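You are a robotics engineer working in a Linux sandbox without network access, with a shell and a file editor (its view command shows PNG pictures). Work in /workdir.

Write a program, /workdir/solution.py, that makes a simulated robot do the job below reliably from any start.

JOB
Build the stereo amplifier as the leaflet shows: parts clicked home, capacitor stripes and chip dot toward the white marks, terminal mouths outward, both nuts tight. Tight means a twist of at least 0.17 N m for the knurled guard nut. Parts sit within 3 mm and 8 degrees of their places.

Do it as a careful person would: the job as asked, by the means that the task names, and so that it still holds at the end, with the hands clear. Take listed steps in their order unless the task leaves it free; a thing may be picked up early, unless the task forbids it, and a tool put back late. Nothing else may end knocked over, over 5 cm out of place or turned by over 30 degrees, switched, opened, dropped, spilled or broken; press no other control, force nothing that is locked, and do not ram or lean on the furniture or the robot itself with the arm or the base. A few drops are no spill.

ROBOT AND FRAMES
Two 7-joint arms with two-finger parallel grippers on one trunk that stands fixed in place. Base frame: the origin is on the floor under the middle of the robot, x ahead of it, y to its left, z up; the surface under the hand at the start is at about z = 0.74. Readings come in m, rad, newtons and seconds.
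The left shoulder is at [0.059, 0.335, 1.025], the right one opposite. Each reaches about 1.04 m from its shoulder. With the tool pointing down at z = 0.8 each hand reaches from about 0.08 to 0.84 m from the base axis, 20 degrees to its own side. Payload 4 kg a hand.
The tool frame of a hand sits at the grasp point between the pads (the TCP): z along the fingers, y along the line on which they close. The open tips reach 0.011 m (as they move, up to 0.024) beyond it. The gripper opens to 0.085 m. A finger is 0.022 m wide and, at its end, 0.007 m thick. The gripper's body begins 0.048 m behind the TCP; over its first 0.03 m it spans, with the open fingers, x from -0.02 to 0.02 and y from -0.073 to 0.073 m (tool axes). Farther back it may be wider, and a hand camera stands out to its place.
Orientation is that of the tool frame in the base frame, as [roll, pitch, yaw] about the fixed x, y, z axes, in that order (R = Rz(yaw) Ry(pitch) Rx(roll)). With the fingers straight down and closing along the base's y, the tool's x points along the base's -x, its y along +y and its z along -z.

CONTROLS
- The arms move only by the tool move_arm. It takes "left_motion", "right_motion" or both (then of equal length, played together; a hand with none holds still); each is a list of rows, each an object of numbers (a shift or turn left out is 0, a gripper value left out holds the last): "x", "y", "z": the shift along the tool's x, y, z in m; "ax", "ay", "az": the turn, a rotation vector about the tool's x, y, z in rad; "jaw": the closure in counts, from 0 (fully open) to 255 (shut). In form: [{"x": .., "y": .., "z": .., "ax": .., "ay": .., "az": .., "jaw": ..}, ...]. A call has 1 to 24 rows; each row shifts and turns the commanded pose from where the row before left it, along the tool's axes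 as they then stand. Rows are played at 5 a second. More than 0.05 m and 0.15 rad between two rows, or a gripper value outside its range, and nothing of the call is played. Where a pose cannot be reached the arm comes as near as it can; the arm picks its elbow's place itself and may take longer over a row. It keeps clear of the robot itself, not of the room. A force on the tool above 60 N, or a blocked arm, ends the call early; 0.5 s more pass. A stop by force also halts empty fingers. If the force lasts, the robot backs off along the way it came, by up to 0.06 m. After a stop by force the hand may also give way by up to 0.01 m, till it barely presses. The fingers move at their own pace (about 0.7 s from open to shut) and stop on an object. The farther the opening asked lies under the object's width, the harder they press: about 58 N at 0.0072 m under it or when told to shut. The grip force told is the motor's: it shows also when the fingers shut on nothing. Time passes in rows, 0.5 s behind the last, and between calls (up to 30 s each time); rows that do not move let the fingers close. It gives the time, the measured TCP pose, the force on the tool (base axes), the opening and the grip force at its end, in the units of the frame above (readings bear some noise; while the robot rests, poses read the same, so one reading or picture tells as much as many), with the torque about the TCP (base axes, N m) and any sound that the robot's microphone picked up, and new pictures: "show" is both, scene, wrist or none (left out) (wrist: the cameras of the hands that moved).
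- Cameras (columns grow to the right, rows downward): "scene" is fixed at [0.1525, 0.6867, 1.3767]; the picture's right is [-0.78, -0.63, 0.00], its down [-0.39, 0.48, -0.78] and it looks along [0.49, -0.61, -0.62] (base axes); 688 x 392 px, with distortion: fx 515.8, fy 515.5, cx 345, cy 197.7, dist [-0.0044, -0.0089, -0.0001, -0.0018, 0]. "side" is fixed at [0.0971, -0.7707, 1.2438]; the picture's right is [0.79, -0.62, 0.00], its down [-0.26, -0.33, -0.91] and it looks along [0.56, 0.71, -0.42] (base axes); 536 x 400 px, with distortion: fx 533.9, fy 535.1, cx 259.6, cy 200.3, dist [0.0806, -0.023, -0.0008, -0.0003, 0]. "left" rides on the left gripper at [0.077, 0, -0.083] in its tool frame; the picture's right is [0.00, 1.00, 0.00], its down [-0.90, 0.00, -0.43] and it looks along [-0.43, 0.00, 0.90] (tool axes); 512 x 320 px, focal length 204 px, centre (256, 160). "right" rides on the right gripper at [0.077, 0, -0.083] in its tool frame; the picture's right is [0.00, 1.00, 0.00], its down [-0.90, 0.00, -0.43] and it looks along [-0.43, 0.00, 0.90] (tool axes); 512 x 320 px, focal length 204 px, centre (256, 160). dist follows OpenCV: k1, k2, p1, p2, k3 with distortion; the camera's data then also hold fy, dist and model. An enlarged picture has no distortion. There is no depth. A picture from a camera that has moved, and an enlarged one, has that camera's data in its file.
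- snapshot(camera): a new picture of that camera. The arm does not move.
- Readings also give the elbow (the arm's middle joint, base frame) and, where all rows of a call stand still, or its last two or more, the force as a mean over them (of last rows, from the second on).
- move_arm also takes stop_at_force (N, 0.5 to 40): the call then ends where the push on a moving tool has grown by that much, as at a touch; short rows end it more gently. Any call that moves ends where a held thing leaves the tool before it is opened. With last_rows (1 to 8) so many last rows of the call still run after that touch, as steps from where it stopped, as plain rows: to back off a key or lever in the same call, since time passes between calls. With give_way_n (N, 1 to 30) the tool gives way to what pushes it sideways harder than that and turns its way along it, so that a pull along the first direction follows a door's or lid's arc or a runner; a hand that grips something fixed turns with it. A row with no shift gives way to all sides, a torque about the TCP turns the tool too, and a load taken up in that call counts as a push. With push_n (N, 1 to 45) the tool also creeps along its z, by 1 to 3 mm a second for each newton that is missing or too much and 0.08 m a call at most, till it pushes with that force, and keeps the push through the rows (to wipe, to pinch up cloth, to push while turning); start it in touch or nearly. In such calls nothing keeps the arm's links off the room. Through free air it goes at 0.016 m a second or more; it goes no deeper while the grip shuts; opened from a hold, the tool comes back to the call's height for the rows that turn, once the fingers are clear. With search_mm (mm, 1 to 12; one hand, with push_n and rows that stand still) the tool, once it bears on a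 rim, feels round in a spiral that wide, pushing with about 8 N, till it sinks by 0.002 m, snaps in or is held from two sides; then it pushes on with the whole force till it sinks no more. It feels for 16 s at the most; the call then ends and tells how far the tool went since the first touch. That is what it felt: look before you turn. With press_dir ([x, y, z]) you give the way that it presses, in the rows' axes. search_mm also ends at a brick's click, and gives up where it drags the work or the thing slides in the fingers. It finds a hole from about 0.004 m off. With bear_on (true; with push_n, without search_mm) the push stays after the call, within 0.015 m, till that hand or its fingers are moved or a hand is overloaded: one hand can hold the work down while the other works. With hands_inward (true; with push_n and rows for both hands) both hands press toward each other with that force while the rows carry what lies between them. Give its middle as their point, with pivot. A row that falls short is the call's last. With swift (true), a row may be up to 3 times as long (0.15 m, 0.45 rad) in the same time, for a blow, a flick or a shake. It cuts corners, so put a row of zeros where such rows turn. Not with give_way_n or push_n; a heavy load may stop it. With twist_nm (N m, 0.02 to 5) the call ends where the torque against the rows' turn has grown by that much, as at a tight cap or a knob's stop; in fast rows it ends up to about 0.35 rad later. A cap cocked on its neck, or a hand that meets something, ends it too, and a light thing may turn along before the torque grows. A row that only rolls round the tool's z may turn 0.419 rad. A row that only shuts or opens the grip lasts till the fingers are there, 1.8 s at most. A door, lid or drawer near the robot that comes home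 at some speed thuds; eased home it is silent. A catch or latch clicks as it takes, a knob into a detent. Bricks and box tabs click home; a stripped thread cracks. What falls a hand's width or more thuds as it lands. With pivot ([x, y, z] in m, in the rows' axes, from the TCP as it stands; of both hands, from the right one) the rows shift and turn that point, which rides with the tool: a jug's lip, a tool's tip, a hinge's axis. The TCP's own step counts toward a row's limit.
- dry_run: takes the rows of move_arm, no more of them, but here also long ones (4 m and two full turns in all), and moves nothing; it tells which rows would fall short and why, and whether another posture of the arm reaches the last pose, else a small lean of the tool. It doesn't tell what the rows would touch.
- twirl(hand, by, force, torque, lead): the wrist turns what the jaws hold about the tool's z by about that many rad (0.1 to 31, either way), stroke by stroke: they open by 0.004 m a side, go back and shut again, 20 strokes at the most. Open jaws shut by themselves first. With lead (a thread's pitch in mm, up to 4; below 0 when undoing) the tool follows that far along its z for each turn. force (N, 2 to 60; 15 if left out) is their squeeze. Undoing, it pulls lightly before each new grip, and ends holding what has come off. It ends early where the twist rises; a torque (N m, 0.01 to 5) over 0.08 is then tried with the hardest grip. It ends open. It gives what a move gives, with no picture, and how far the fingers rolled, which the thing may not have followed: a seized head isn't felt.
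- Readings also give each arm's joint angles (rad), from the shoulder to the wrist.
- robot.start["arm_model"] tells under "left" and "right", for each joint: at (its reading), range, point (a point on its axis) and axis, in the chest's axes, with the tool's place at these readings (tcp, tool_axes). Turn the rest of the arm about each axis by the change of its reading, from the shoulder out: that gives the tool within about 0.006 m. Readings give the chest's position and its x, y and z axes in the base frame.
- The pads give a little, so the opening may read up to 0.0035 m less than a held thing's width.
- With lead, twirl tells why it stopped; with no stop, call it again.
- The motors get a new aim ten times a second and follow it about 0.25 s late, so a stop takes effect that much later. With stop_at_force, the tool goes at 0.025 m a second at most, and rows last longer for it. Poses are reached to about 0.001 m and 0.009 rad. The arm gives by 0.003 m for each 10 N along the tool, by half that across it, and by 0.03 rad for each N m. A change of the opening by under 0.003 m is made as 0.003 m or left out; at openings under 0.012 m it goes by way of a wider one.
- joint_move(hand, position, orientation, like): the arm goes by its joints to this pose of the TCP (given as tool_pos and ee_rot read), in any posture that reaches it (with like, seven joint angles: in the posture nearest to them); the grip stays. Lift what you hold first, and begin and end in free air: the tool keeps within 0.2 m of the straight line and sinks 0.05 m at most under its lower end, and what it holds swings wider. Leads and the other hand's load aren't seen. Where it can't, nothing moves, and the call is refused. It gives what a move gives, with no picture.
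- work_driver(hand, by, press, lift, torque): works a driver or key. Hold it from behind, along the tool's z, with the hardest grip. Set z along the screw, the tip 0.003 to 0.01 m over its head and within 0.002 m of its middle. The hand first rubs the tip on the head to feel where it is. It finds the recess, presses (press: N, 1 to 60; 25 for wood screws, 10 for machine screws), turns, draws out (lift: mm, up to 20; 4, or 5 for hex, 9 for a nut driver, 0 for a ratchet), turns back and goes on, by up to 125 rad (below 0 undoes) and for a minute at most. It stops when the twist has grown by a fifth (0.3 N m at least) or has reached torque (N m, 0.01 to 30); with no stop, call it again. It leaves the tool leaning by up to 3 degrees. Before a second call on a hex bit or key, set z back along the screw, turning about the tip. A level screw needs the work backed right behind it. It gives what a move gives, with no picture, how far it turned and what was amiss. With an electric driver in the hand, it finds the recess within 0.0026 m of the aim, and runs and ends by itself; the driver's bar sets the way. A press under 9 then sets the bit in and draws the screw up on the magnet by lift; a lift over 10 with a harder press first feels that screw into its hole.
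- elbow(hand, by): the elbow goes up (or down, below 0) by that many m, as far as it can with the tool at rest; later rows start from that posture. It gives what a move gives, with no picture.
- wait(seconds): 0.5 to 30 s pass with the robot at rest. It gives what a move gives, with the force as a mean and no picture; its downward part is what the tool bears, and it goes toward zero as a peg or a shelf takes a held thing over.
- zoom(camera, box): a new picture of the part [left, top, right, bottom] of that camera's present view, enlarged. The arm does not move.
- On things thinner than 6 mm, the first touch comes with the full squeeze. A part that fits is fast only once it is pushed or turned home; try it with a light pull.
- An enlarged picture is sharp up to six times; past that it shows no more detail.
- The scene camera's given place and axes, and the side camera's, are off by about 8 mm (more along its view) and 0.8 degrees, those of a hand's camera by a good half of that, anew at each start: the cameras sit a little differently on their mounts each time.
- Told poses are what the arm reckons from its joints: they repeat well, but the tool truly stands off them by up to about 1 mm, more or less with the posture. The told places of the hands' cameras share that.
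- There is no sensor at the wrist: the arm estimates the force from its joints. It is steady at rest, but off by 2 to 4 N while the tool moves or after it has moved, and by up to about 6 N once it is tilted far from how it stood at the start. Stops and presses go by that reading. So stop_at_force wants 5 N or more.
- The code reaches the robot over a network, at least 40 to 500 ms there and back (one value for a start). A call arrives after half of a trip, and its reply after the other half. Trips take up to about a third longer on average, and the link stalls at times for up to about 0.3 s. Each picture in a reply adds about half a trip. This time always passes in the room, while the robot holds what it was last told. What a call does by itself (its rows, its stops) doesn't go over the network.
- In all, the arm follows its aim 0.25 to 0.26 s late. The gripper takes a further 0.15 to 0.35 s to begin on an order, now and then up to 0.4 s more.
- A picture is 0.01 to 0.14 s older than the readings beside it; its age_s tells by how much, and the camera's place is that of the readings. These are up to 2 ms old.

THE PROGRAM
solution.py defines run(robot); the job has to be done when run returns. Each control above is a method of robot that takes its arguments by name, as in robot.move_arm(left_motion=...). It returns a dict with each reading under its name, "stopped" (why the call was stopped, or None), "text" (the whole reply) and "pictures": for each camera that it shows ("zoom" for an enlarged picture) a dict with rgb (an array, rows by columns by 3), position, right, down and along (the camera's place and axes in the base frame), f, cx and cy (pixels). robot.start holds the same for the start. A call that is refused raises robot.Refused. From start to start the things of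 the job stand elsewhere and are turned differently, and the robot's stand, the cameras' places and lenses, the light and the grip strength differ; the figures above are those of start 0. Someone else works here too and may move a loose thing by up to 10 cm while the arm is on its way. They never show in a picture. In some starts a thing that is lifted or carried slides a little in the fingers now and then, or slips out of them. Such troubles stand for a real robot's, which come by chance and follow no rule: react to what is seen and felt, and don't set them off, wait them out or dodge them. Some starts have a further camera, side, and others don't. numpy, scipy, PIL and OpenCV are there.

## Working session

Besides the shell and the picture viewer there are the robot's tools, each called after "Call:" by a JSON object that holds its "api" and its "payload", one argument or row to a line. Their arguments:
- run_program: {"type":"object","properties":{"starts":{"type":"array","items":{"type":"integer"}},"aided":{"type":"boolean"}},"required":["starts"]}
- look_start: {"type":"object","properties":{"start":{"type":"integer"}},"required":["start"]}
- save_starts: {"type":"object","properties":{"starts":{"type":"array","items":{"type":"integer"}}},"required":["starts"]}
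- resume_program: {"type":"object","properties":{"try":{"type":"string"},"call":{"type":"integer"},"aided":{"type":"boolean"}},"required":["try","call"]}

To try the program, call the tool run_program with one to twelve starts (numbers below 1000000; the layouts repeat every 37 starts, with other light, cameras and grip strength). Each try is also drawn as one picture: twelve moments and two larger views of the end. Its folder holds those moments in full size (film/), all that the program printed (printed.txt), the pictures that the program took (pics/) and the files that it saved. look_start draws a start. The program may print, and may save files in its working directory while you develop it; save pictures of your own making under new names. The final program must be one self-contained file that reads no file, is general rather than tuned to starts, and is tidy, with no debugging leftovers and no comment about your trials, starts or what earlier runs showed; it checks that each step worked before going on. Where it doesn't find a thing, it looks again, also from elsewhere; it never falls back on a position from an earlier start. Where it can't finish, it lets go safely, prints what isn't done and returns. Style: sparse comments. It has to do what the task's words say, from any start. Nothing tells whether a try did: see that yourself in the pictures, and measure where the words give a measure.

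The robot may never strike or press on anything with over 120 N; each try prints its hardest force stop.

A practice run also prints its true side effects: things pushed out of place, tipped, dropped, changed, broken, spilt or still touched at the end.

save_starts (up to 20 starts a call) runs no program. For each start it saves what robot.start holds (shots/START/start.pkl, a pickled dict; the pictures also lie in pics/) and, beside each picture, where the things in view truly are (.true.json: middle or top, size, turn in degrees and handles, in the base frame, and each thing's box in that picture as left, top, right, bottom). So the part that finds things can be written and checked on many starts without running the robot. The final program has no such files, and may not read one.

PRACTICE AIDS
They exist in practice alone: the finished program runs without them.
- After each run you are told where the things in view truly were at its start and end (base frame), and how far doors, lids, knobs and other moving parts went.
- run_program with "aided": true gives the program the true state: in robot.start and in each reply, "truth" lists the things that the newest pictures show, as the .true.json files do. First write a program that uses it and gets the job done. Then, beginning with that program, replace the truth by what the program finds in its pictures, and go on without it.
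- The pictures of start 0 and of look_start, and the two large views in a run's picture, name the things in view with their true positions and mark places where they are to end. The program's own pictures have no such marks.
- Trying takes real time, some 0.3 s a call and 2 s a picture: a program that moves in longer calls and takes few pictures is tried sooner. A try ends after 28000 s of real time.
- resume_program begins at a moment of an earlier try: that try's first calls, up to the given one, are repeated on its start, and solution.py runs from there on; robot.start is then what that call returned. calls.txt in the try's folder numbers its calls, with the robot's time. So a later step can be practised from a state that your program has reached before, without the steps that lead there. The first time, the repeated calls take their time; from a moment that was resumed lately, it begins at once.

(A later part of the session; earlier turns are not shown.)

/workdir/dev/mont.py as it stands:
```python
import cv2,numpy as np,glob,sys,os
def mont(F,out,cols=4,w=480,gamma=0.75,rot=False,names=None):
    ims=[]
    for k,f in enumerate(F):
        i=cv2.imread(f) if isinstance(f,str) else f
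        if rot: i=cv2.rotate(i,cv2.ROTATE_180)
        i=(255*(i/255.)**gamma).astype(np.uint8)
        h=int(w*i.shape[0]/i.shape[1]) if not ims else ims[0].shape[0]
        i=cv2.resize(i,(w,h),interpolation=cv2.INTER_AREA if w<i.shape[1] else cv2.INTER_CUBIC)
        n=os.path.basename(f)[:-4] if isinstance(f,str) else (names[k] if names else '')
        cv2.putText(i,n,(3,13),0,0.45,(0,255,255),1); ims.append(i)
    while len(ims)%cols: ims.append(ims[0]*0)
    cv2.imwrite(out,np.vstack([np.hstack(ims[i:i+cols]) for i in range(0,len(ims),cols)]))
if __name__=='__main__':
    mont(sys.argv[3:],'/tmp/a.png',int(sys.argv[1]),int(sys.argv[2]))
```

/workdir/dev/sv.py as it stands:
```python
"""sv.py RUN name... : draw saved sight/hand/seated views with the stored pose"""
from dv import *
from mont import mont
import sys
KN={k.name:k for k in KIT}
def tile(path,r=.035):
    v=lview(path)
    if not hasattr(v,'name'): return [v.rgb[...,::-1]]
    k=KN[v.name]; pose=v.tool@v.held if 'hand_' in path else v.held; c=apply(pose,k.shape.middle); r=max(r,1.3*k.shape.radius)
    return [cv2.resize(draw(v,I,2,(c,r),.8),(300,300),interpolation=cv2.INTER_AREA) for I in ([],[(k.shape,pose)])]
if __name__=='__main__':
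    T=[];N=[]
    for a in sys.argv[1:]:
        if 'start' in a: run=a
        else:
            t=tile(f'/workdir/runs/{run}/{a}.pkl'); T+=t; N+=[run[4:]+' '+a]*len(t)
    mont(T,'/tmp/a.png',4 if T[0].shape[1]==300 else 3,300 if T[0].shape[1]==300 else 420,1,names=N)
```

View /tmp/a.png

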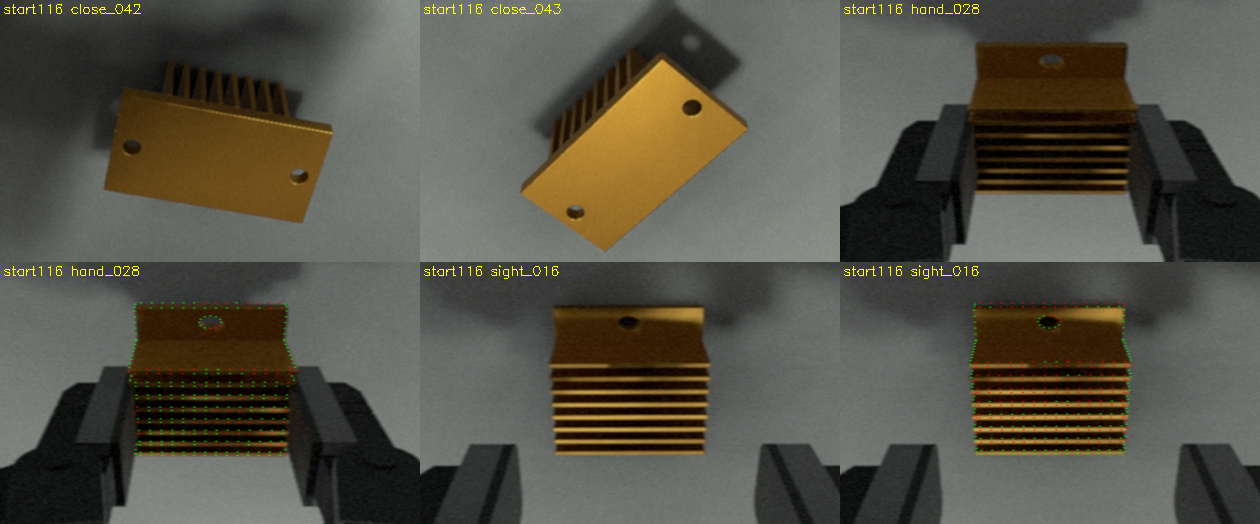

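```bash
cd /workdir; grep -n "def sink_shape" -A14 src/b_shapes.py; sed -n 205,287p src/b_shapes.py; cat dev/evalplan.py; cat dev/rl.py
```

```text
153:def sink_shape():
154-    shape = Shape().prism(oblong(29.6, 54), 0, 4.2, "glossy")
155-    for k in range(8):
156-        shape.prism(oblong(29.6, 1.35, 0, (k - 3.5) * 4.38), 4.2, 22.1, "glossy", traced="st")
157-    for y in (-22.1, 22.1):
158-        shape.mark(circle(2.25, 0, y, 12), 2, 4.2, None)
159-    return shape.finish(2)
160-
161-
162-def plate_shape():
163-    shape = Shape().prism(oblong(46, 218), 0, 5, "glossy")
164-    for y, radius in ((-97, 2.8), (97, 2.8), (-32, 5), (-16, 5), (0, 5), (16, 5), (32, 5)):
165-        shape.mark(circle(radius, 0, y, 12), 2, 5, None)
166-    return shape.finish(2)
167-
class Kind:
    """A kind of part.

    It looks alike every 1/folds of a turn about its z; round ones have 0 folds. It may be put down with one of the ups
    pointing up. Its place begins at the height of the rim. The hand that puts it there may lean by so many degrees, need
    not go the last short mm, and pushes with so many newtons; 0 is for parts that don't click. Till it is home it may
    tip by wobble degrees.
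    """

    def __init__(self, name, shape, folds, tint, places, sides, ups=None, reversible=False, lean=60, short=0, rim=5.8, push=25,
                 wobble=6):
        self.name, self.shape, self.folds, self.tint, self.reversible = name, shape, folds, np.array(tint), reversible
        self.places = [frame(p=np.array(place) * MM) for place in places]
        self.sides, self.ups = sides, FACES if ups is None else ups
        self.lean, self.short, self.rim, self.push, self.wobble = lean * DEG, short * MM, rim * MM, push, wobble * DEG

    def off_tint(self, tints):
        """How far tints are from the part's own, which glare washes out."""
        depth = np.clip(tints @ self.tint / (self.tint @ self.tint), 0.55, 1.2)
        return np.linalg.norm(tints - depth[..., None] * self.tint, axis=-1)

    def twins(self):
        """The moves that leave the part looking the same."""
        folds, middle = self.folds or 24, self.shape.middle
        turns = [spin(2 * np.pi * k / folds) @ flip for flip in (np.eye(3), DOWN)[:1 + self.reversible] for k in range(folds)]
        return np.array([frame(R, middle - R @ middle) for R in turns])

    def doubles(self):
        """The moves that leave the part's outline the same, but put its marks elsewhere; no move comes first."""
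        hull, middle, moves = self.shape.hull, self.shape.middle, [HERE]
        for move in (frame(R, middle - R @ middle) for R in Rotation.create_group("O").as_matrix()):
            misfit = np.linalg.norm(apply(move, hull)[:, None] - hull, axis=2).min(1).max()
            if self.push and misfit < 1.3 * MM and not any(self.alike(move, other, MM, 5 * DEG) for other in moves):
                moves.append(move)
        return np.array(moves)

    def turns(self, ups, step):
        """The orientations in which one of the directions of the part points up."""
        kept, turns = [], []
        for up in ups:
            if not kept or (self.twins[:, :3, :3] @ up @ np.transpose(kept)).max() < np.cos(0.7 * step):
                kept.append(up)
                span = 2 * np.pi if abs(up[2]) < 0.999 else 2 * np.pi / self.folds if self.folds else 0
                turns += [spin(yaw) @ turn_onto(up, EZ) for yaw in np.linspace(0, span, int(span / step) + 1, endpoint=False)]
        return turns

    def rests(self):
        return self.turns(FACES, 2.4 * MM / self.shape.radius)

    def tilts(self):
        return self.turns(directions(130), max(3.6 * MM / self.shape.radius, 0.19))

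    def twin_near(self, pose, other):
        """The same pose of the part, told so that it differs least from the other."""
        poses = pose @ self.twins
        pose = poses[(poses[:, :3, :3] * other[:3, :3]).sum((1, 2)).argmax()]
        if not self.folds:
            D = pose[:3, :3].T @ other[:3, :3]
            pose = pose @ frame(spin(np.arctan2(D[1, 0] - D[0, 1], D[0, 0] + D[1, 1])))
        return pose

    def alike(self, A, B, shift, tilt):
        if np.linalg.norm(apply(A, self.shape.middle) - apply(B, self.shape.middle)) > shift:
            return False
        return (self.twin_near(A, B)[:3, :3] * B[:3, :3]).sum() > 1 + 2 * np.cos(tilt)


NEUTRAL = 0, -0.06
UPRIGHT, SIDES = [EZ], [EX, EY, -EX, -EY]
FACES = [*UPRIGHT, *SIDES, -EZ]
RELAY = Kind("relay", lettered_box(15.15, 18.65, 15.1, (9, 15)), 2, (-0.5, 0.28), [(0, 1, 2)], box_sides(15.5, 19, 0, 15.5))
FUSE = Kind("fuse", fuse_shape(), 2, (1.26, -0.1), [(0, 85, 0.75)], box_sides(5, 19, 6.3, 18.5)[:2]
            + [Side(2, (1.5, 14), 0, 18.5)], [EX], short=4, rim=10, push=11, wobble=20)
CHIP = Kind("chip", chip_shape(), 1, NEUTRAL, [(48, 0, 2.6)], box_sides(16, 20, 0, 12.3))
TERMINAL = Kind("terminal", terminal_shape(), 1, (-0.62, -0.51), [(0, -89.4, 2), (-50, -89.4, 2)], box_sides(20, 14, 0, 18))
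CHOKE = Kind("choke", lettered_box(16.65, 16.65, 13.5, (6, 6)), 4, NEUTRAL, [(0, 43, 2), (0, -41, 2)], box_sides(17, 17, 0, 14)[1:])
CAPACITOR = Kind("capacitor", capacitor_shape(), 1, NEUTRAL, [(48, 61, 2), (48, -61, 2)],
                 [barrel_side(22, 8, 33.4, axis, floor=4.5) for axis in (0, 1)] + [Side(2, (16, 16), 0, 33.8)], UPRIGHT + SIDES)
SINK = Kind("heat sink", sink_shape(), 2, (0.48, -0.94), [(48, 0, 15)], [Side(0, (30, 32), 0, 22), Side(1, (30, 32), 5, 22, 5.5)],
from evalrec import *
from common import start
KN={k.name:k for k in KIT}
def scene(s):
    class Rb: pass
    rb=Rb(); rb.start=start(s); w=Workshop(rb); leaf,ag=pickle.load(open(RUNS[s]+'/frames.pkl','rb'))
    for a,g in zip(w.arms,ag): a.agree(g)
    w.leaflet=leaf; w.bench=bare_bench(leaf); w.wary=False
    for r in sorted([r for r in pickle.load(open('poses.pkl','rb')) if r[0]==s and r[4]>.64 and r[5]>24],key=lambda r:-r[5]):
        if all(np.linalg.norm(r[3][:3,3]-q.pose[:3,3])>.01 for q in w.things): w.things.append(Thing(None).see(KN[r[2]],r[3]))
    t=Thing(None).see(PLATE,frame(p=[.1354,.046,-.0075])); w.things.append(t)
    return w
def job(s):
    w=scene(s); out=[]; t0=time.process_time()
    for kind in KIT:
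        for place in kind.places:
            c=[t for t in w.things if t.kind is kind and t.place is None]
            if not c: out.append(kind.name+' MISSING'); continue
            t=c[0]; txt=kind.name[:4]
            for n in range(4):
                m,last=plan(w.arms,kind,t.true_pose,place,w.relief([t]),[])
                if not m:
                    sh=ways_out(kind,t.true_pose,w.relief([t]))[0]; top=np.r_[t.spot[:2],apply(t.pose,kind.shape.hull)[:,2].max()]
                    P=list(pressing_poses(w.arms,top,w.relief([t]),sh)); txt+=f' DRAG{t.spot*1e3}{sh*1e3}{len(P)}'; t.see(kind,shifted(t.true_pose,sh)); continue
                a,b=m.start@m.hold,m.end@m.hold
                sg=lambda T:np.sign(T[2,0])*angle(T[:3,2],-EZ)/DEG
                txt+=' %s%.0f>%.0f(%.1f)'%(m.arm.hand[0].upper(),sg(a),sg(b),m.cost)
                t.see(kind,m.end)
                if last: break
            t.place=place; t.pose=place; t.error=0; t.spot=apply(place,kind.shape.middle)
            P=list(itertools.islice(pressing_poses(w.arms,apply(place,EZ*kind.shape.high[2]),w.relief([t])),30))
            if len(P)<30: txt+=f' P{len(P)}'
            out.append(txt)
    return f'{s} [{time.process_time()-t0:.0f}s] '+' | '.join(out)
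if __name__=='__main__':
    for r in Pool(2).map(job,[int(a) for a in sys.argv[1:]] or sorted(RUNS),1): print(r)
"""rl.py RUN CKPT x0 x1 y0 y1: mosaic and relief"""
from dv import *
from mont import mont
import sys
np.set_printoptions(precision=1,suppress=True,linewidth=200)
def world(run,ck):
    d=pickle.load(open(f'/workdir/runs/{run}/{ck}.ck','rb')); w=Assembly.__new__(Assembly); w.arms=[]
    for s in d['arms']:
        a=Arm.__new__(Arm); a.__dict__.update(s); w.arms.append(a)
    w.active=w.arms[HANDS.index(d['active'])]; w.leaflet=d['leaflet']; w.board=d['board']; w.bench=bare_bench(w.leaflet); w.wary=False
    w.cleared=np.zeros(Relief.SIZE,np.uint8); w.clutter=np.unpackbits(d['clutter'])[:Relief.SIZE.prod()].reshape(Relief.SIZE); w.note_clutter(NOTHING); w.things=[]; w.shunned=[]
    for s in d['things']:
        t=Thing(None); t.__dict__.update(s); t.kind=[k for k in KIT if k.name==s['kind']][0]; w.things.append(t)
    return w
if __name__=='__main__':
    run,ck=sys.argv[1:3]; x0,x1,y0,y1=map(float,sys.argv[3:7]); w=world(run,ck); s=600/(y1-y0)
    vs=[lview(f) for f in sorted(glob.glob(f'/workdir/runs/{run}/sv_*.pkl'))][:int(sys.argv[7]) if len(sys.argv)>7 else 16]
    im=mosaic(vs,x0,x1,y0,y1,MAT,s).copy(); j,i=np.meshgrid(np.arange(im.shape[1]),np.arange(im.shape[0])); X=np.stack([x1-(i+.5)/s,y1-(j+.5)/s],-1)
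    mont([im,cv2.applyColorMap(np.clip((w.relief().height(X)-TABLE)*2000,0,255).astype(np.uint8),cv2.COLORMAP_JET)],'/tmp/a.png',2,600,.8)
```

```bash
cd /workdir; grep -n "CKPT" runs/023_start72/log.txt | tail -3; awk '/CKPT p16/{n=NR} {a[NR]=$0} END{for(i=n;i<=NR && i<n+60;i++)print substr(a[i],1,210)}' runs/023_start72/log.txt; grep -n "TROUBLE\|SLIP\|thud" runs/023_start72/log.txt | cut -c1-200 | head -30
```

```text
668:[2607] CKPT p15 time 1570.90 cpu 77.76 MB 202
693:[2675] CKPT p16 time 1614.50 cpu 80.30 MB 202
719:[2754] CKPT p17 time 1659.10 cpu 82.56 MB 202
[2675] CKPT p16 time 1614.50 cpu 80.30 MB 202
[2676] == PLAN tone knob right 0 0 2.30 True [ -38.4 -243.1  -10.7] [-50.   75.    6.5]
[2676]     go right 24 0 False [ 0.2  0.8 -0.5  1.5  0.2  0.8  0.9] 0.33
[2680]     went [ 0.5  0.7  0.5  1.7 -0.4  0.8 -1.4] -0.28
[2682] sight sight_020 0.69 41.22 [-0.1  1.6  0. ] [ 0.  -0.  -2.9]
[2682]   doubles [41.7 17.1]
[2687]    feel 3.92 [-1.  -0.4  1.8] True
[2690]    feel 3.92 [-0.8  0.5  1.9] True
[2690] down 2.05 [ 0.2  0.4 -0.6] [-0.8  0.5  1.9]
[2693] ground 1.22 [-2.7 -0.3  9.5]
[2697] grip 20.30 20.60 [-0.9 -0.5 -0.7] [ 0.1  0.  -0.1] 48.40
[2702] hand hand_037 0.69 0.69 0 [0.1 0.2 1.4] -0.25 20.30
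[2703]     go right 28 0 True [ 0.5  0.7  0.5  1.7 -0.4  0.8 -1.4] -0.28
[2713]     went [ 0.6  1.  -0.3  1.1  0.3  1.1  0.7] 0.29
[2716] hand hand_038 0.58 0.58 0 [0.  0.1 0.1] 0.12 20.30
[2716]   doubles [24.9 -3.5]
[2716] board 0.54 483 [-0.8 -1.4  0.1] [ 0.1 -0.2 -0.2] 5.00
[2727]    feel 9.10 [ 2.4  0.8 -0.8] True
[2731]    feel 5.20 [ 1.9 -0.5  1.2] True
[2735]    feel 5.10 [ 1.3 -0.8  0.8] True
[2735] touch [ 0.8 -0.2  1.1] rim 10.50 [ 1.3 -0.8  0.8]
[2740]   push 14 {} [-50.4  73.4  34.7] F [ 0.7 -1.3 11.7] 
[2746] HEARD right heard: snap
[2746]   push 25 {} [-49.9  73.4  33.7] F [ 1.1 -2.8 23.2] heard: snap
[2751]   push 2 {} [-49.7  73.6  33.7] F [ 3.5 -0.7  6.8] 
[2751] pushed True [ 1.4 -0.  -0.1]
[2754] CKPT p17 time 1659.10 cpu 82.56 MB 202
[2755] == PLAN tone knob right 0 0 2.30 True [ -80.8 -362.9  -18.6] [-50.   25.    6.5]
[2755]     go right 22 0 False [ 0.6  0.9 -0.3  1.1  0.3  1.2  0.7] 0.28
[2759]     went [ 0.2  0.6  0.4  1.9 -0.3  0.7 -0.9] -0.21
[2760] sight sight_021 0.84 65.87 [-0.6  1.3  0. ] [-0.1  0.1 -1.9]
[2760]   doubles [65.9 24.4]
[2765]    feel 3.55 [-1.5  0.9  1.9] True
[2766]    feel 3.55 [-0.7  1.8  1.5] True
[2766] down 2.05 [ 0.7 -0.9 -1. ] [-0.7  1.8  1.5]
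[2767] ground 0.95 [-1.5  0.8  8.7]
[2772] grip 20.80 20.60 [-0.5 -0.2  0.3] [0.  0.5 0.8] 48.90
[2775] hand hand_039 0.68 0.68 0 [-0.1  0.2  1.4] -0.04 20.80
[2776]     go right 26 0 True [ 0.2  0.6  0.4  1.9 -0.3  0.7 -0.9] -0.20
[2784]     went [ 0.5  0.9 -0.3  1.3  0.3  1.   0.7] 0.28
[2786] hand hand_040 0.46 0.46 0 [0.  0.1 0. ] 0.14 20.80
[2786]   doubles [ 14.7 -14.9]
[2787] board 0.49 387 [-0.9 -1.3  0.8] [ 0.  -0.  -0.2] 5.00
[2787] TROUBLE Shifted the board isn't where it was [-49.   25.3  50.6]
[2790]     go right 22 0 True [ 0.5  0.9 -0.3  1.2  0.3  1.1  0.7] 0.28
[2796]     went [ 0.2  0.7  0.4  1.9 -0.4  0.7 -0.9] -0.21
[2798] hand hand_041 0.63 0.63 0 [-0.  -0.1  0. ] 0.09 20.80
[2802]    feel 3.97 [-0.5 -0.6  1.7] True
[2803]    feel 3.97 [ 0.5 -0.5  1.4] True
[2803] put [ 0.7  0.3 -0. ] [ 0.5 -0.5  1.4]
[2805]     go right 15 0 False [ 0.2  0.6  0.4  1.9 -0.3  0.7 -0.9] -0.21
[2808]     went [ 0.8  0.5  0.1  1.3  0.1  1.1 -0.7] -0.05
[2809]     go right 2 0 False [ 0.8  0.5  0.1  1.3  0.1  1.1 -0.7] -0.05
[2810]     went [ 0.8  0.6  0.1  1.5  0.1  0.9 -0.5] -0.02
[2812] REFIND refind_001 [102.6 218. ] 0.64 [-0.4 -0.3  0.   0.   0.  -0.6] [-0.9  0.   0.3 -0.3 -0.4 -0.3]
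[2812] == PLAN tone knob right 0 0 2.30 True [ -80.2 -362.7  -19.6] [-50.   25.    6.5]
[2813]     go right 10 0 False [ 0.8  0.6  0.1  1.5  0.1  0.9 -0.5] -0.02
[2815]     went [-0.2  0.6 -0.1  1.9  0.1  0.7  0.6] 0.08
[2816] sight sight_022 0.71 46.65 [-1.3 -1.   0. ] [ 0.1  0.  -2.7]
[2816]   doubles [46.8 22.5]
585:[1698] SLIP right [ 110.1 -169.3   53.6] 10.90 22.10 stopped in row 2 (right hand): the held thing left the tool; the commanded pose is now the measured one
586:[1698] TROUBLE Gone the part slipped out [ 110.1 -169.3   53.6]
736:[2787] TROUBLE Shifted the board isn't where it was [-49.   25.3  50.6]
760:[2832] SLIP right [-51.6   1.8  73.5] 9.10 20.80 stopped in row 14 (right hand): the held thing left the tool; the commanded pose is now the measured one
761:[2832] TROUBLE Gone the part slipped out [-51.6   1.8  73.5]
762:[2833] HEARD right heard: thud, thud
```

```bash
cd /workdir; sed -n 748,800p runs/023_start72/log.txt | cut -c1-200; tail -5 runs/023_start72/log.txt | cut -c1-200; ls runs/023_start72 | grep -v pkl | head -40; cd dev;  python3 sv.py 023_start72 hand_038 hand_040 refind_001
```

```text
[2812] == PLAN tone knob right 0 0 2.30 True [ -80.2 -362.7  -19.6] [-50.   25.    6.5]
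[2813]     go right 10 0 False [ 0.8  0.6  0.1  1.5  0.1  0.9 -0.5] -0.02
[2815]     went [-0.2  0.6 -0.1  1.9  0.1  0.7  0.6] 0.08
[2816] sight sight_022 0.71 46.65 [-1.3 -1.   0. ] [ 0.1  0.  -2.7]
[2816]   doubles [46.8 22.5]
[2819]    feel 3.82 [-1.  -0.3  1.2] True
[2819]    feel 3.82 [-0.7 -0.3  0.5] True
[2819] down 2.05 [ 0.  -0.9 -0.7] [-0.7 -0.3  0.5]
[2821] ground 1.22 [-3.6 -1.1  8.9]
[2823] grip 20.80 20.60 [-0.5  0.8 -0.4] [ 0.2  0.2 -0.4] 52.90
[2826] hand hand_042 0.66 0.66 0 [-0.2  0.1  1.8] -0.12 20.80
[2827]     go right 16 0 True [-0.1  0.6 -0.1  1.9  0.1  0.6  0.6] 0.08
[2832] SLIP right [-51.6   1.8  73.5] 9.10 20.80 stopped in row 14 (right hand): the held thing left the tool; the commanded pose is now the measured one
[2832] TROUBLE Gone the part slipped out [-51.6   1.8  73.5]
[2833] HEARD right heard: thud, thud
[2834] search ['tone knob'] [-0.1  0.   0.1]
[2834]     go right 6 0 False [ 0.4  0.8 -0.5  1.3  0.4  1.2  1.1] 0.38
[2835]     went [-0.   0.4 -0.6  1.7  0.   0.9  1.1] 0.28
[2837] sv [-0.1 -0.  -0. ] 0.30 sv_017
[2837]     go right 4 0 False [-0.   0.4 -0.6  1.7  0.   0.9  1.1] 0.28
[2838]     went [ 0.3  0.6 -0.5  1.5  0.1  1.   0.8] 0.32
[2839] sv [-0.1  0.1 -0. ] 0.13 sv_018
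[2840]     go right 14 0 False [ 0.3  0.6 -0.5  1.5  0.1  1.   0.8] 0.32
[2842]     went [ 0.7  0.6  0.   1.3  0.1  1.  -0.7] -0.01
[2843] changed  [-84.8 182.    6. ] 10.76 30.63 0.34
[2843] changed  [-39.4  72.6   6. ] 13.56 25.43 0.62
[2843] changed  [-15.2 -48.9   6. ] 87.99 170.52 0.16
[2843] changed  [12.8 82.1  6. ] 16.08 23.24 0.09
[2843] changed  [ 11.1 133.1   6. ] 23.27 51.53 0.08
[2843] changed  [ 106.7 -157.7    6. ] 29.81 31.46 0.84
[2843] changed  [106.7  -6.3   6. ] 91.90 209.47 0.54
[2843] changed  [129.9  99.3   6. ] 44.64 70.36 0.92
[2843] changed  [15.1 33.2  6. ] 11.12 11.71 0.14
[2844]     go right 4 0 False [ 0.7  0.6  0.   1.3  0.1  1.  -0.7] -0.01
[2845]     went [ 0.8  0.8  0.1  0.9  0.1  1.2 -0.8] -0.01
[2846] changed  [-84.4 194.    6. ] 11.60 31.49 0.30
[2846] changed  [-46.9  61.1   6. ] 59.59 79.22 0.13
[2846] changed  [-36.  -59.5   6. ] 73.58 131.25 0.10
[2846] changed  [ 16.  -34.1   6. ] 18.23 128.46 0.10
[2846] changed  [14.  56.5  6. ] 16.58 38.95 0.10
[2846] changed  [ 6.2 91.1  6. ] 23.22 32.85 0.14
[2846] changed  [ 29.5 140.9   6. ] 56.40 91.53 0.15
[2846] changed  [112.7  37.    6. ] 93.65 228.75 0.70
[2846] changed  [ -75.6 -108.8    6. ] 16.58 24.86 0.16
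[2846] changed  [-27.1 -54.9   6. ] 47.91 73.52 0.09
[2846] changed  [ 12.7 130.2   6. ] 9.96 9.96 0.19
[2846] changed  [15.4  2.3  6. ] 9.95 26.52 0.10
[2846] changed  [ 28.7 161.6   6. ] 11.80 21.49 0.09
[2846]     go right 8 0 False [ 0.8  0.8  0.1  0.9  0.1  1.2 -0.8] -0.01
[2848]     went [ 0.5  0.9 -0.1  1.2 -0.2  0.6 -0.9] 0.08
[2849] exam [129.9  99.3   6. ] close_038 tone knob 0.27 -28.51 -28.51
[2849]     go right 24 0 False [ 0.5  0.9 -0.1  1.2 -0.2  0.6 -0.9] 0.08
[2853]     went [ 0.6  0.9 -0.3  1.1  0.7  0.9  0.9] 0.25
[3980]     go left 2 0 False [-1.1  0.2 -0.4  1.8  0.1  1.2  1.4] 0.10
[3981]     went [-1.1  0.2 -0.4  1.8  0.1  1.2  1.4] 0.10
[3982]     go right 18 0 False [ 0.8  1.   0.4  0.7 -0.3  1.5 -1.8] -0.30
[3985]     went [-0.1  0.2  0.7  1.9 -0.1  1.2 -0.4] -0.15
[3985] END
calls.txt
film
film.png
log.txt
p0.ck
p1.ck
p10.ck
p11.ck
p12.ck
p13.ck
p14.ck
p15.ck
p16.ck
p17.ck
p2.ck
p3.ck
p4.ck
p5.ck
p6.ck
p7.ck
p8.ck
p9.ck
pics
printed.txt
solution.py
```

View /tmp/a.png

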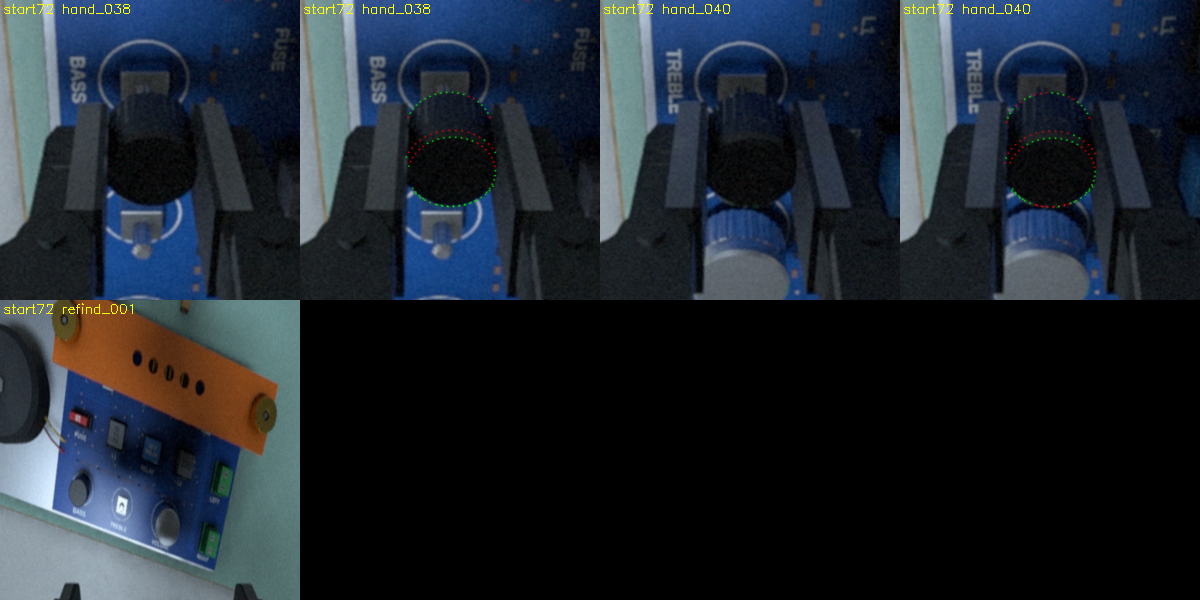

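```bash
cd /workdir; for s in 65 73; do n=$(grep -n "UNWIND" runs/023_start$s/log.txt | tail -1 | cut -d: -f1); sed -n "$((n-16)),$((n+10))p" runs/023_start$s/log.txt | cut -c1-220; echo; done; cat runs/02[0-3]_start*/log.txt | grep "\] board " | awk '{print $3}' | sort -n | awk '{a[int($1*20)]++} END{for(k=0;k<=20;k++)print k/20, a[k]}'; grep -h -B1 -A12 "TROUBLE Shifted" runs/0{18,19,20,21,22,23}_start*/log.txt | grep "board \|REFIND" | cut -c1-200
```

```text
[959] CRASH Traceback (most recent call last):
  File "solution.py", line 2442, in run
    build(w)
    ~~~~~^^^
  File "solution.py", line 2421, in build
    w.build_in(kind, place); checkpoint(w, f'p{n + 1}')
    ~~~~~~~~~~^^^^^^^^^^^^^
  File "solution.py", line 2348, in build_in
    raise Stuck(f"the {kind.name} couldn't be put in: {trouble}")
<run_path>.Stuck: the fuse couldn't be put in: the right hand didn't get where it should

[959] DOUBTS []
[959]     go left 2 0 False [-0.1  0.2  0.7  1.8 -0.1  1.2 -0.5] -0.14
[961]     went [-0.1  0.2  0.7  1.8 -0.1  1.2 -0.5] -0.14
[988]    feel 36.67 [-0.5 -1.9 -0.2] True
[990]    feel 36.47 [-0.4 -0.9  0. ] True
[994] UNWIND right [ 1.   1.3  1.8  2.2 -1.4  1.6 -2.7] -1.50
[995]     go right 6 17 False [ 1.   1.3  1.8  2.2 -1.4  1.6 -2.7] -1.50
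[997]     went [ 1.   1.   2.1  1.8 -0.8  1.9 -2.9] -1.50
[1012] unwound [-0.6  0.2 -0.8  1.7  0.1  1.3  1.4] 0.19 0.35
[1012]     go right 8 0 False [-0.6  0.2 -0.8  1.7  0.1  1.3  1.4] 0.19
[1016]     went [-1.1  0.2 -0.5  1.8  0.1  1.2  2.3] 0.10
[1016] END

[1735] CRASH Traceback (most recent call last):
  File "solution.py", line 2442, in run
    build(w)
    ~~~~~^^^
  File "solution.py", line 2421, in build
    w.build_in(kind, place); checkpoint(w, f'p{n + 1}')
    ~~~~~~~~~~^^^^^^^^^^^^^
  File "solution.py", line 2348, in build_in
    raise Stuck(f"the {kind.name} couldn't be put in: {trouble}")
<run_path>.Stuck: the capacitor couldn't be put in: the right hand didn't get where it should

[1735] DOUBTS []
[1735]     go left 2 0 False [-0.5  0.2  0.3  1.8 -0.   1.2  0.7] -0.04
[1737]     went [-0.5  0.2  0.3  1.8 -0.   1.2  0.7] -0.05
[1760]    feel 47.34 [ 0.1 -0.5  1.6] True
[1761]    feel 47.34 [-0.1 -0.5  0.4] True
[1764] UNWIND right [ 1.1  1.3  1.8  2.1 -1.4  1.6 -2.8] -1.50
[1764]     go right 6 16 False [ 1.1  1.3  1.8  2.1 -1.4  1.6 -2.8] -1.50
[1766]     went [ 1.   0.9  2.1  1.8 -0.8  1.9 -2.9] -1.45
[1775] unwound [-0.6  0.2 -0.7  1.7  0.1  1.3  1.4] 0.18 0.34
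[1775]     go right 8 0 False [-0.6  0.2 -0.7  1.7  0.1  1.3  1.4] 0.18
[1777]     went [-1.1  0.2 -0.5  1.8  0.1  1.2  2.2] 0.11
[1777] END

0 
0.05 
0.1 
0.15 
0.2 
0.25 
0.3 1
0.35 1
0.4 
0.45 1
0.5 4
0.55 15
0.6 30
0.65 75
0.7 184
0.75 293
0.8 379
0.85 250
0.9 8
0.95 90
1 
[2391] board 0.41 132 [ 0.1 -0.3  0.4] [-0. -0. -0.] 5.00
[2391] TROUBLE Shifted the board isn't where it was [ 43.   93.9 102.4]
[2405] REFIND refind_001 [150.  217.1] 0.70 [ 0.8 -0.3  0.   0.   0.   0. ] [-0.4 -0.  -0.5  0.2 -0.3 -0.1]
[2445] board 0.82 844 [0.4 0.9 1.1] [ 0.  -0.2  0. ] 0.00
[965] board 0.34 394 [0.3 2.6 0.5] [-0.1  0.   0. ] 5.00
[965] TROUBLE Shifted the board isn't where it was [-2.2 77.3 49.9]
[1005] REFIND refind_001 [149.5 217.6] 0.79 [ 2.1  7.8  0.   0.   0.  -0.2] [ 0.4  8.1  0.2 -0.  -0.2 -0.3]
[1251] board 0.37 405 [-4.  -1.2 -4.7] [ 0.1  0.  -0.5] 5.00
[1251] TROUBLE Shifted the board isn't where it was [-66.8 -91.1  43.5]
[1277] REFIND refind_003 [149.2 217.2] 0.80 [-5.6 -1.6  0.   0.   0.  -2. ] [-7.1 -0.6 -0.  -0.1 -0.2 -1.9]
[2787] board 0.49 387 [-0.9 -1.3  0.8] [ 0.  -0.  -0.2] 5.00
[2787] TROUBLE Shifted the board isn't where it was [-49.   25.3  50.6]
[2812] REFIND refind_001 [102.6 218. ] 0.64 [-0.4 -0.3  0.   0.   0.  -0.6] [-0.9  0.   0.3 -0.3 -0.4 -0.3]
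```

```bash
cd /workdir; for s in 65 73; do n=$(grep -n "FOLLOW" runs/023_start$s/log.txt | head -1 | cut -d: -f1); sed -n "$((n-16)),$((n+6))p" runs/023_start$s/log.txt | cut -c1-330; echo; done; grep -h "UNWIND" -A3 runs/023_start*/log.txt | cut -c1-120 | head -90
```

```text
[842] CKPT p1 time 518.20 cpu 36.59 MB 206
[843] == PLAN fuse right 60 -30 8.83 True [-44.7 318.7 -17.3] [ 0.  85.   4.8]
[844]     go left 16 0 False [ 0.7  0.9  0.4  1.2 -0.3  1.1 -1.7] -0.26
[849]     went [-0.1  0.2  0.7  1.8 -0.1  1.2 -0.5] -0.14
[849]     go right 24 2 False [-1.2  0.2 -0.6  1.8  0.1  1.2  2.4] 0.14
[856]     went [ 1.   1.  -0.   1.6 -0.3 -0.5  0.2] 0.04
[858] sight sight_002 0.89 55.43 [0.6 1.1 0.1] [ 0.2  0.1 -0. ]
[858]   doubles [56.2]
[865]    feel 2.55 [-0.1 -1.6  2.1] True
[870]    feel 2.55 [-1.3 -3.3  5.4] False
[870] down 1.45 [-0.5  0.  -1.4] [-1.3 -3.3  5.4]
[873] ground 0.05 [-1.5 -3.3  5.5]
[878] grip 18.80 19.00 [-0.9 -1.   0.5] [0.6 0.1 0. ] 35.20
[882] hand hand_003 0.89 0.89 0 [-0.9  0.6 -0.2] 0.20 18.80
[882] UNWIND right [ 1.   1.  -0.   1.6 -0.3 -0.5  0.2] 0.04
[884]     go right 54 10 True [ 1.   1.  -0.   1.6 -0.3 -0.5  0.2] 0.04
[900] FOLLOW [   80.8   -31.     49.8   -76.9    96.1 -1360.2] [-1.5  0.9  1.4] [ 1.   1.2  2.2  1.8 -1.1  2.1 -3.1] right hand out of reach, approached as far as the arm can: row 20 (row 20: joint 6, 7 at its end (1 is at the shoulder); short by 0.007 m and 0.105 rad)
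[902] TROUBLE OutOfReach the right hand didn't get where it should [-124.6 -228.2  227.4]
[903] FOLLOW [-0.8 -3.5 22.6  0.  -0.  -0. ] [-0.7  1.   1.3] [ 1.   1.2  2.2  1.8 -1.1  2.1 -3.1] right hand out of reach, approached as far as the arm can: row 1 (row 1: joint 6, 7 at its end (1 is at the shoulder); short by 0.008 m and 0.0 rad)
[904] TROUBLE OutOfReach the right hand didn't get where it should [-125.2 -228.7  234.4]
[906] FOLLOW [-0.9 -3.7 22.5 -6.8  1.8 -6.8] [0.1 0.5 1. ] [ 1.   1.2  2.2  1.8 -1.1  2.1 -3.1] right hand out of reach, approached as far as the arm can: row 1 (row 1: joint 6, 7 at its end (1 is at the shoulder); short by 0.008 m and 0.0 rad)
[907] TROUBLE OutOfReach the right hand didn't get where it should [-126.1 -229.6  241.6]
[909] FOLLOW [-0.6 -4.6 22.7 -1.  -1.9 -1.2] [-0.5  0.   0.7] [ 1.   1.1  2.2  1.8 -1.1  2.1 -3.1] right hand out of reach, approached as far as the arm can: row 1 (row 1: joint 6, 7 at its end (1 is at the shoulder); short by 0.008 m and 0.0 rad)

[1651]   push 2 {} [ -0.2 -40.4  40.4] F [ 0.5 -0.2  8.3] 
[1651] pressed True [-0.2  0.6  1. ]
[1653] CKPT p7 time 1121.20 cpu 82.82 MB 244
[1653] == PLAN capacitor right 60 -30 4.36 True [ 96.6 325.   -7.5] [48. 61.  2.]
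[1654]     go right 23 0 False [-0.1  1.  -0.8  1.3  0.7  1.2  0.9] 0.65
[1658]     went [ 1.3  1.3  1.   1.4  0.5 -0.2 -1.5] -0.88
[1660] sight sight_015 0.83 112.35 [-0.1  0.7 -0.1] [-0.3 -0.7  0.1]
[1660]   doubles [115.4  45.   16.1  59.5]
[1666]    feel 3.68 [-0.7 -1.4  5.1] True
[1668]    feel 3.68 [-2.3 -2.8  9.5] False
[1668] down 2.38 [-0.6  0.5 -1.2] [-2.3 -2.8  9.5]
[1671] ground 1.08 [-2.1 -2.6  9.6]
[1677] grip 21.90 22.00 [ 0.4 -0.2  5.2] [ 0.1  0.2 -0. ] 61.10
[1681] hand hand_026 0.79 0.79 0 [ 0.5 -0.1  1.4] -0.18 21.90
[1681] UNWIND right [ 1.3  1.3  1.   1.4  0.4 -0.2 -1.5] -0.89
[1683]     go right 54 6 True [ 1.3  1.3  1.   1.4  0.4 -0.2 -1.5] -0.89
[1696] FOLLOW [   99.2   -69.5    71.   -163.9   110.9 -1966.9] [-0.1  1.4 -0.1] [ 1.   1.3  2.2  1.8 -1.3  2.  -3.1] right hand out of reach, approached as far as the arm can: row 15 (row 15: joint 6, 7 at its end (1 is at the shoulder); short by 0.005 m and 0.087 rad)
[1697] TROUBLE OutOfReach the right hand didn't get where it should [-131.5  -63.8  206. ]
[1699] FOLLOW [-0.5 -5.  14.4  1.5  2.2 -7.7] [ 0.8  1.1 -1. ] [ 1.   1.3  2.2  1.8 -1.3  2.1 -3.1] right hand out of reach, approached as far as the arm can: row 2 (row 2: joint 6, 7 at its end (1 is at the shoulder); short by 0.016 m and 0.0 rad)
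[1699] TROUBLE OutOfReach the right hand didn't get where it should [-132.3  -65.8  220.7]
[1701] FOLLOW [ 0.9 -4.7 15.6 -9.1 -3.8 -1.6] [-0.4  0.7 -0.5] [ 1.   1.3  2.2  1.8 -1.3  2.1 -3.1] right hand out of reach, approached as far as the arm can: row 2 (row 2: joint 6, 7 at its end (1 is at the shoulder); short by 0.016 m and 0.0 rad)
[1701] TROUBLE OutOfReach the right hand didn't get where it should [-133.9  -67.5  234.6]
[1702] FOLLOW [ 0.3 -3.8 15.5 -0.5  1.3 -7.9] [ 0.   0.  -1.1] [ 1.   1.2  2.2  1.7 -1.2  2.1 -3.1] right hand out of reach, approached as far as the arm can: row 2 (row 2: joint 6, 7 at its end (1 is at the shoulder); short by 0.016 m and 0.0 rad)

[310] UNWIND left [ 1.   1.1  0.8  0.9 -0.9  1.1 -1. ] -0.71
[312]     go left 14 0 False [ 1.   1.1  0.8  0.9 -0.9  1.1 -1. ] -0.71
[316]     went [ 1.   0.2  1.2  1.7 -0.2  1.3 -0.6] -0.31
[327] unwound [-0.6  0.2 -0.8  1.7  0.2  1.3  1.4] 0.19 0.34
--
[766] UNWIND left [ 0.8  1.1  0.9  1.9  0.6  0.1 -1.9] -0.76
[767]     go left 10 6 True [ 0.8  1.1  0.9  1.9  0.6  0.1 -1.9] -0.76
[771]     went [ 0.3  0.1  0.2  1.7 -0.   1.3 -1. ] -0.04
[781] unwound [-0.6  0.2 -0.8  1.7  0.2  1.3  1.4] 0.19 0.35
--
[1398] UNWIND left [ 0.6  0.8  0.7  2.   0.  -0.1 -0.8] -0.46
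[1399]     go left 8 6 True [ 0.6  0.8  0.7  2.   0.  -0.1 -0.8] -0.46
[1403]     went [ 0.4  0.1  0.4  1.7 -0.1  1.3 -0.5] -0.08
[1411] unwound [-0.6  0.2 -0.8  1.7  0.1  1.3  1.4] 0.18 0.34
--
[294] UNWIND left [ 0.3  1.1  0.8  0.8 -0.7  1.4 -1.6] -0.73
[296]     go left 10 0 False [ 0.3  1.1  0.8  0.8 -0.7  1.4 -1.6] -0.73
[299]     went [ 1.   0.2  1.2  1.7 -0.2  1.3 -1.6] -0.30
[313] unwound [-0.6  0.2 -0.8  1.7  0.2  1.3  1.4] 0.19 0.34
--
[112] UNWIND right [ 0.3  1.1 -1.2  0.8  1.   1.6  2.1] 1.09
[113]     go right 10 0 False [ 0.3  1.1 -1.2  0.8  1.   1.6  2.1] 1.09
[119]     went [-0.9  0.5 -1.5  1.7  0.6  1.5  1.6] 0.76
[124] unwound [-0.6  0.2 -0.8  1.7  0.1  1.3  1.4] 0.19 0.35
--
[882] UNWIND right [ 1.   1.  -0.   1.6 -0.3 -0.5  0.2] 0.04
[884]     go right 54 10 True [ 1.   1.  -0.   1.6 -0.3 -0.5  0.2] 0.04
[900] FOLLOW [   80.8   -31.     49.8   -76.9    96.1 -1360.2] [-1.5  0.9  1.4] [ 1.   1.2  2.2  1.8 -1.1  2.1 -3.1] rig
[902] TROUBLE OutOfReach the right hand didn't get where it should [-124.6 -228.2  227.4]
--
[994] UNWIND right [ 1.   1.3  1.8  2.2 -1.4  1.6 -2.7] -1.50
[995]     go right 6 17 False [ 1.   1.3  1.8  2.2 -1.4  1.6 -2.7] -1.50
[997]     went [ 1.   1.   2.1  1.8 -0.8  1.9 -2.9] -1.50
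[1012] unwound [-0.6  0.2 -0.8  1.7  0.1  1.3  1.4] 0.19 0.35
--
[1868] UNWIND left [-0.4  1.5 -1.2  1.4  0.3  1.2  1.7] 1.26
[1869]     go left 10 0 False [-0.4  1.5 -1.2  1.4  0.3  1.2  1.7] 1.26
[1871]     went [-0.9  0.5 -1.5  1.7  0.5  1.4  1.7] 0.69
[1873] unwound [-0.6  0.2 -0.8  1.7  0.2  1.3  1.4] 0.20 0.35
--
[856] UNWIND left [0.5 0.6 0.  2.  1.2 0.3 1.5] 0.01
[856]     go left 12 6 False [0.5 0.6 0.  2.  1.2 0.3 1.5] 0.01
[858]     went [-0.3  0.2 -0.5  1.7  0.1  1.3  2.1] 0.10
[860] unwound [-0.6  0.2 -0.8  1.7  0.1  1.3  1.4] 0.18 0.35
--
[1463] UNWIND left [ 1.4  1.   0.9  1.8 -0.   0.  -1. ] -0.67
[1464]     go left 14 6 False [ 1.4  1.   0.9  1.8 -0.   0.  -1. ] -0.67
[1467]     went [ 0.5  0.1  0.6  1.7 -0.1  1.3  0. ] -0.10
[1470] unwound [-0.6  0.2 -0.8  1.7  0.2  1.3  1.4] 0.19 0.35
--
[290] UNWIND left [ 0.1  1.1  0.8  0.8 -0.7  1.4 -0.3] -0.69
[297]     go left 10 0 False [ 0.1  1.1  0.8  0.8 -0.7  1.4 -0.3] -0.69
[301]     went [ 1.   0.2  1.1  1.7 -0.2  1.3 -0.6] -0.27
[310] unwound [-0.5  0.2 -0.7  1.7  0.1  1.3  1.4] 0.18 0.33
--
[567] UNWIND right [ 0.3  1.1  0.7  0.8 -0.7  1.4 -1.6] -0.64
[568]     go right 10 0 False [ 0.3  1.1  0.7  0.8 -0.7  1.4 -1.6] -0.64
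[572]     went [ 0.9  0.2  1.   1.7 -0.2  1.3 -1.7] -0.21
[587] unwound [-0.5  0.2 -0.7  1.7  0.1  1.3  1.4] 0.18 0.33
--
[1235] UNWIND right [ 1.6  1.   1.3  1.6 -0.6  1.  -1.5] -0.95
[1235]     go right 10 0 False [ 1.6  1.   1.3  1.6 -0.6  1.  -1.5] -0.95
[1237]     went [ 1.1  0.3  1.4  1.8 -0.3  1.3 -0.8] -0.41
[1242] unwound [-0.6  0.2 -0.8  1.7  0.1  1.3  1.4] 0.19 0.35
--
[1480] UNWIND left [ 0.7  1.2  1.   1.9  0.2 -0.6 -1.1] -0.88
[1481]     go left 12 6 True [ 0.7  1.2  1.   1.9  0.2 -0.6 -1.1] -0.88
[1485]     went [-0.   0.1 -0.1  1.7  0.   1.3 -0.4] 0.02
[1492] unwound [-0.6  0.2 -0.7  1.7  0.1  1.3  1.4] 0.18 0.34
--
[282] UNWIND left [ 0.6  1.1  0.8  1.  -0.7  1.1 -1.5] -0.67
[284]     go left 12 0 False [ 0.6  1.1  0.8  1.  -0.7  1.1 -1.5] -0.67
[287]     went [ 0.9  0.2  1.   1.7 -0.2  1.3 -1.4] -0.24
[300] unwound [-0.6  0.2 -0.8  1.7  0.2  1.3  1.4] 0.19 0.35
--
[476] UNWIND left [ 0.4  1.   0.9  1.2 -0.8  1.3 -0.5] -0.76
[478]     go left 8 0 False [ 0.4  1.   0.9  1.2 -0.8  1.3 -0.5] -0.76
[481]     went [ 1.1  0.3  1.4  1.7 -0.3  1.3 -0.7] -0.43
[491] unwound [-0.6  0.2 -0.8  1.7  0.2  1.3  1.4] 0.20 0.35
--
[1170] UNWIND left [-0.1  1.4 -1.1  1.5  0.1  0.9  1.7] 1.12
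[1171]     go left 12 0 False [-0.1  1.4 -1.1  1.5  0.1  0.9  1.7] 1.12
[1173]     went [-0.8  0.4 -1.2  1.7  0.3  1.3  1.8] 0.44
[1175] unwound [-0.6  0.2 -0.8  1.7  0.2  1.3  1.4] 0.20 0.35
--
[3016] UNWIND left [ 1.1  1.1  0.9  0.9 -0.8  1.4 -1.9] -0.83
[3017]     go left 14 0 False [ 1.1  1.1  0.9  0.9 -0.8  1.4 -1.9] -0.83
[3019]     went [ 1.1  0.3  1.3  1.7 -0.3  1.3 -1.3] -0.40
[3025] unwound [-0.6  0.2 -0.8  1.7  0.1  1.3  1.4] 0.19 0.35
--
```

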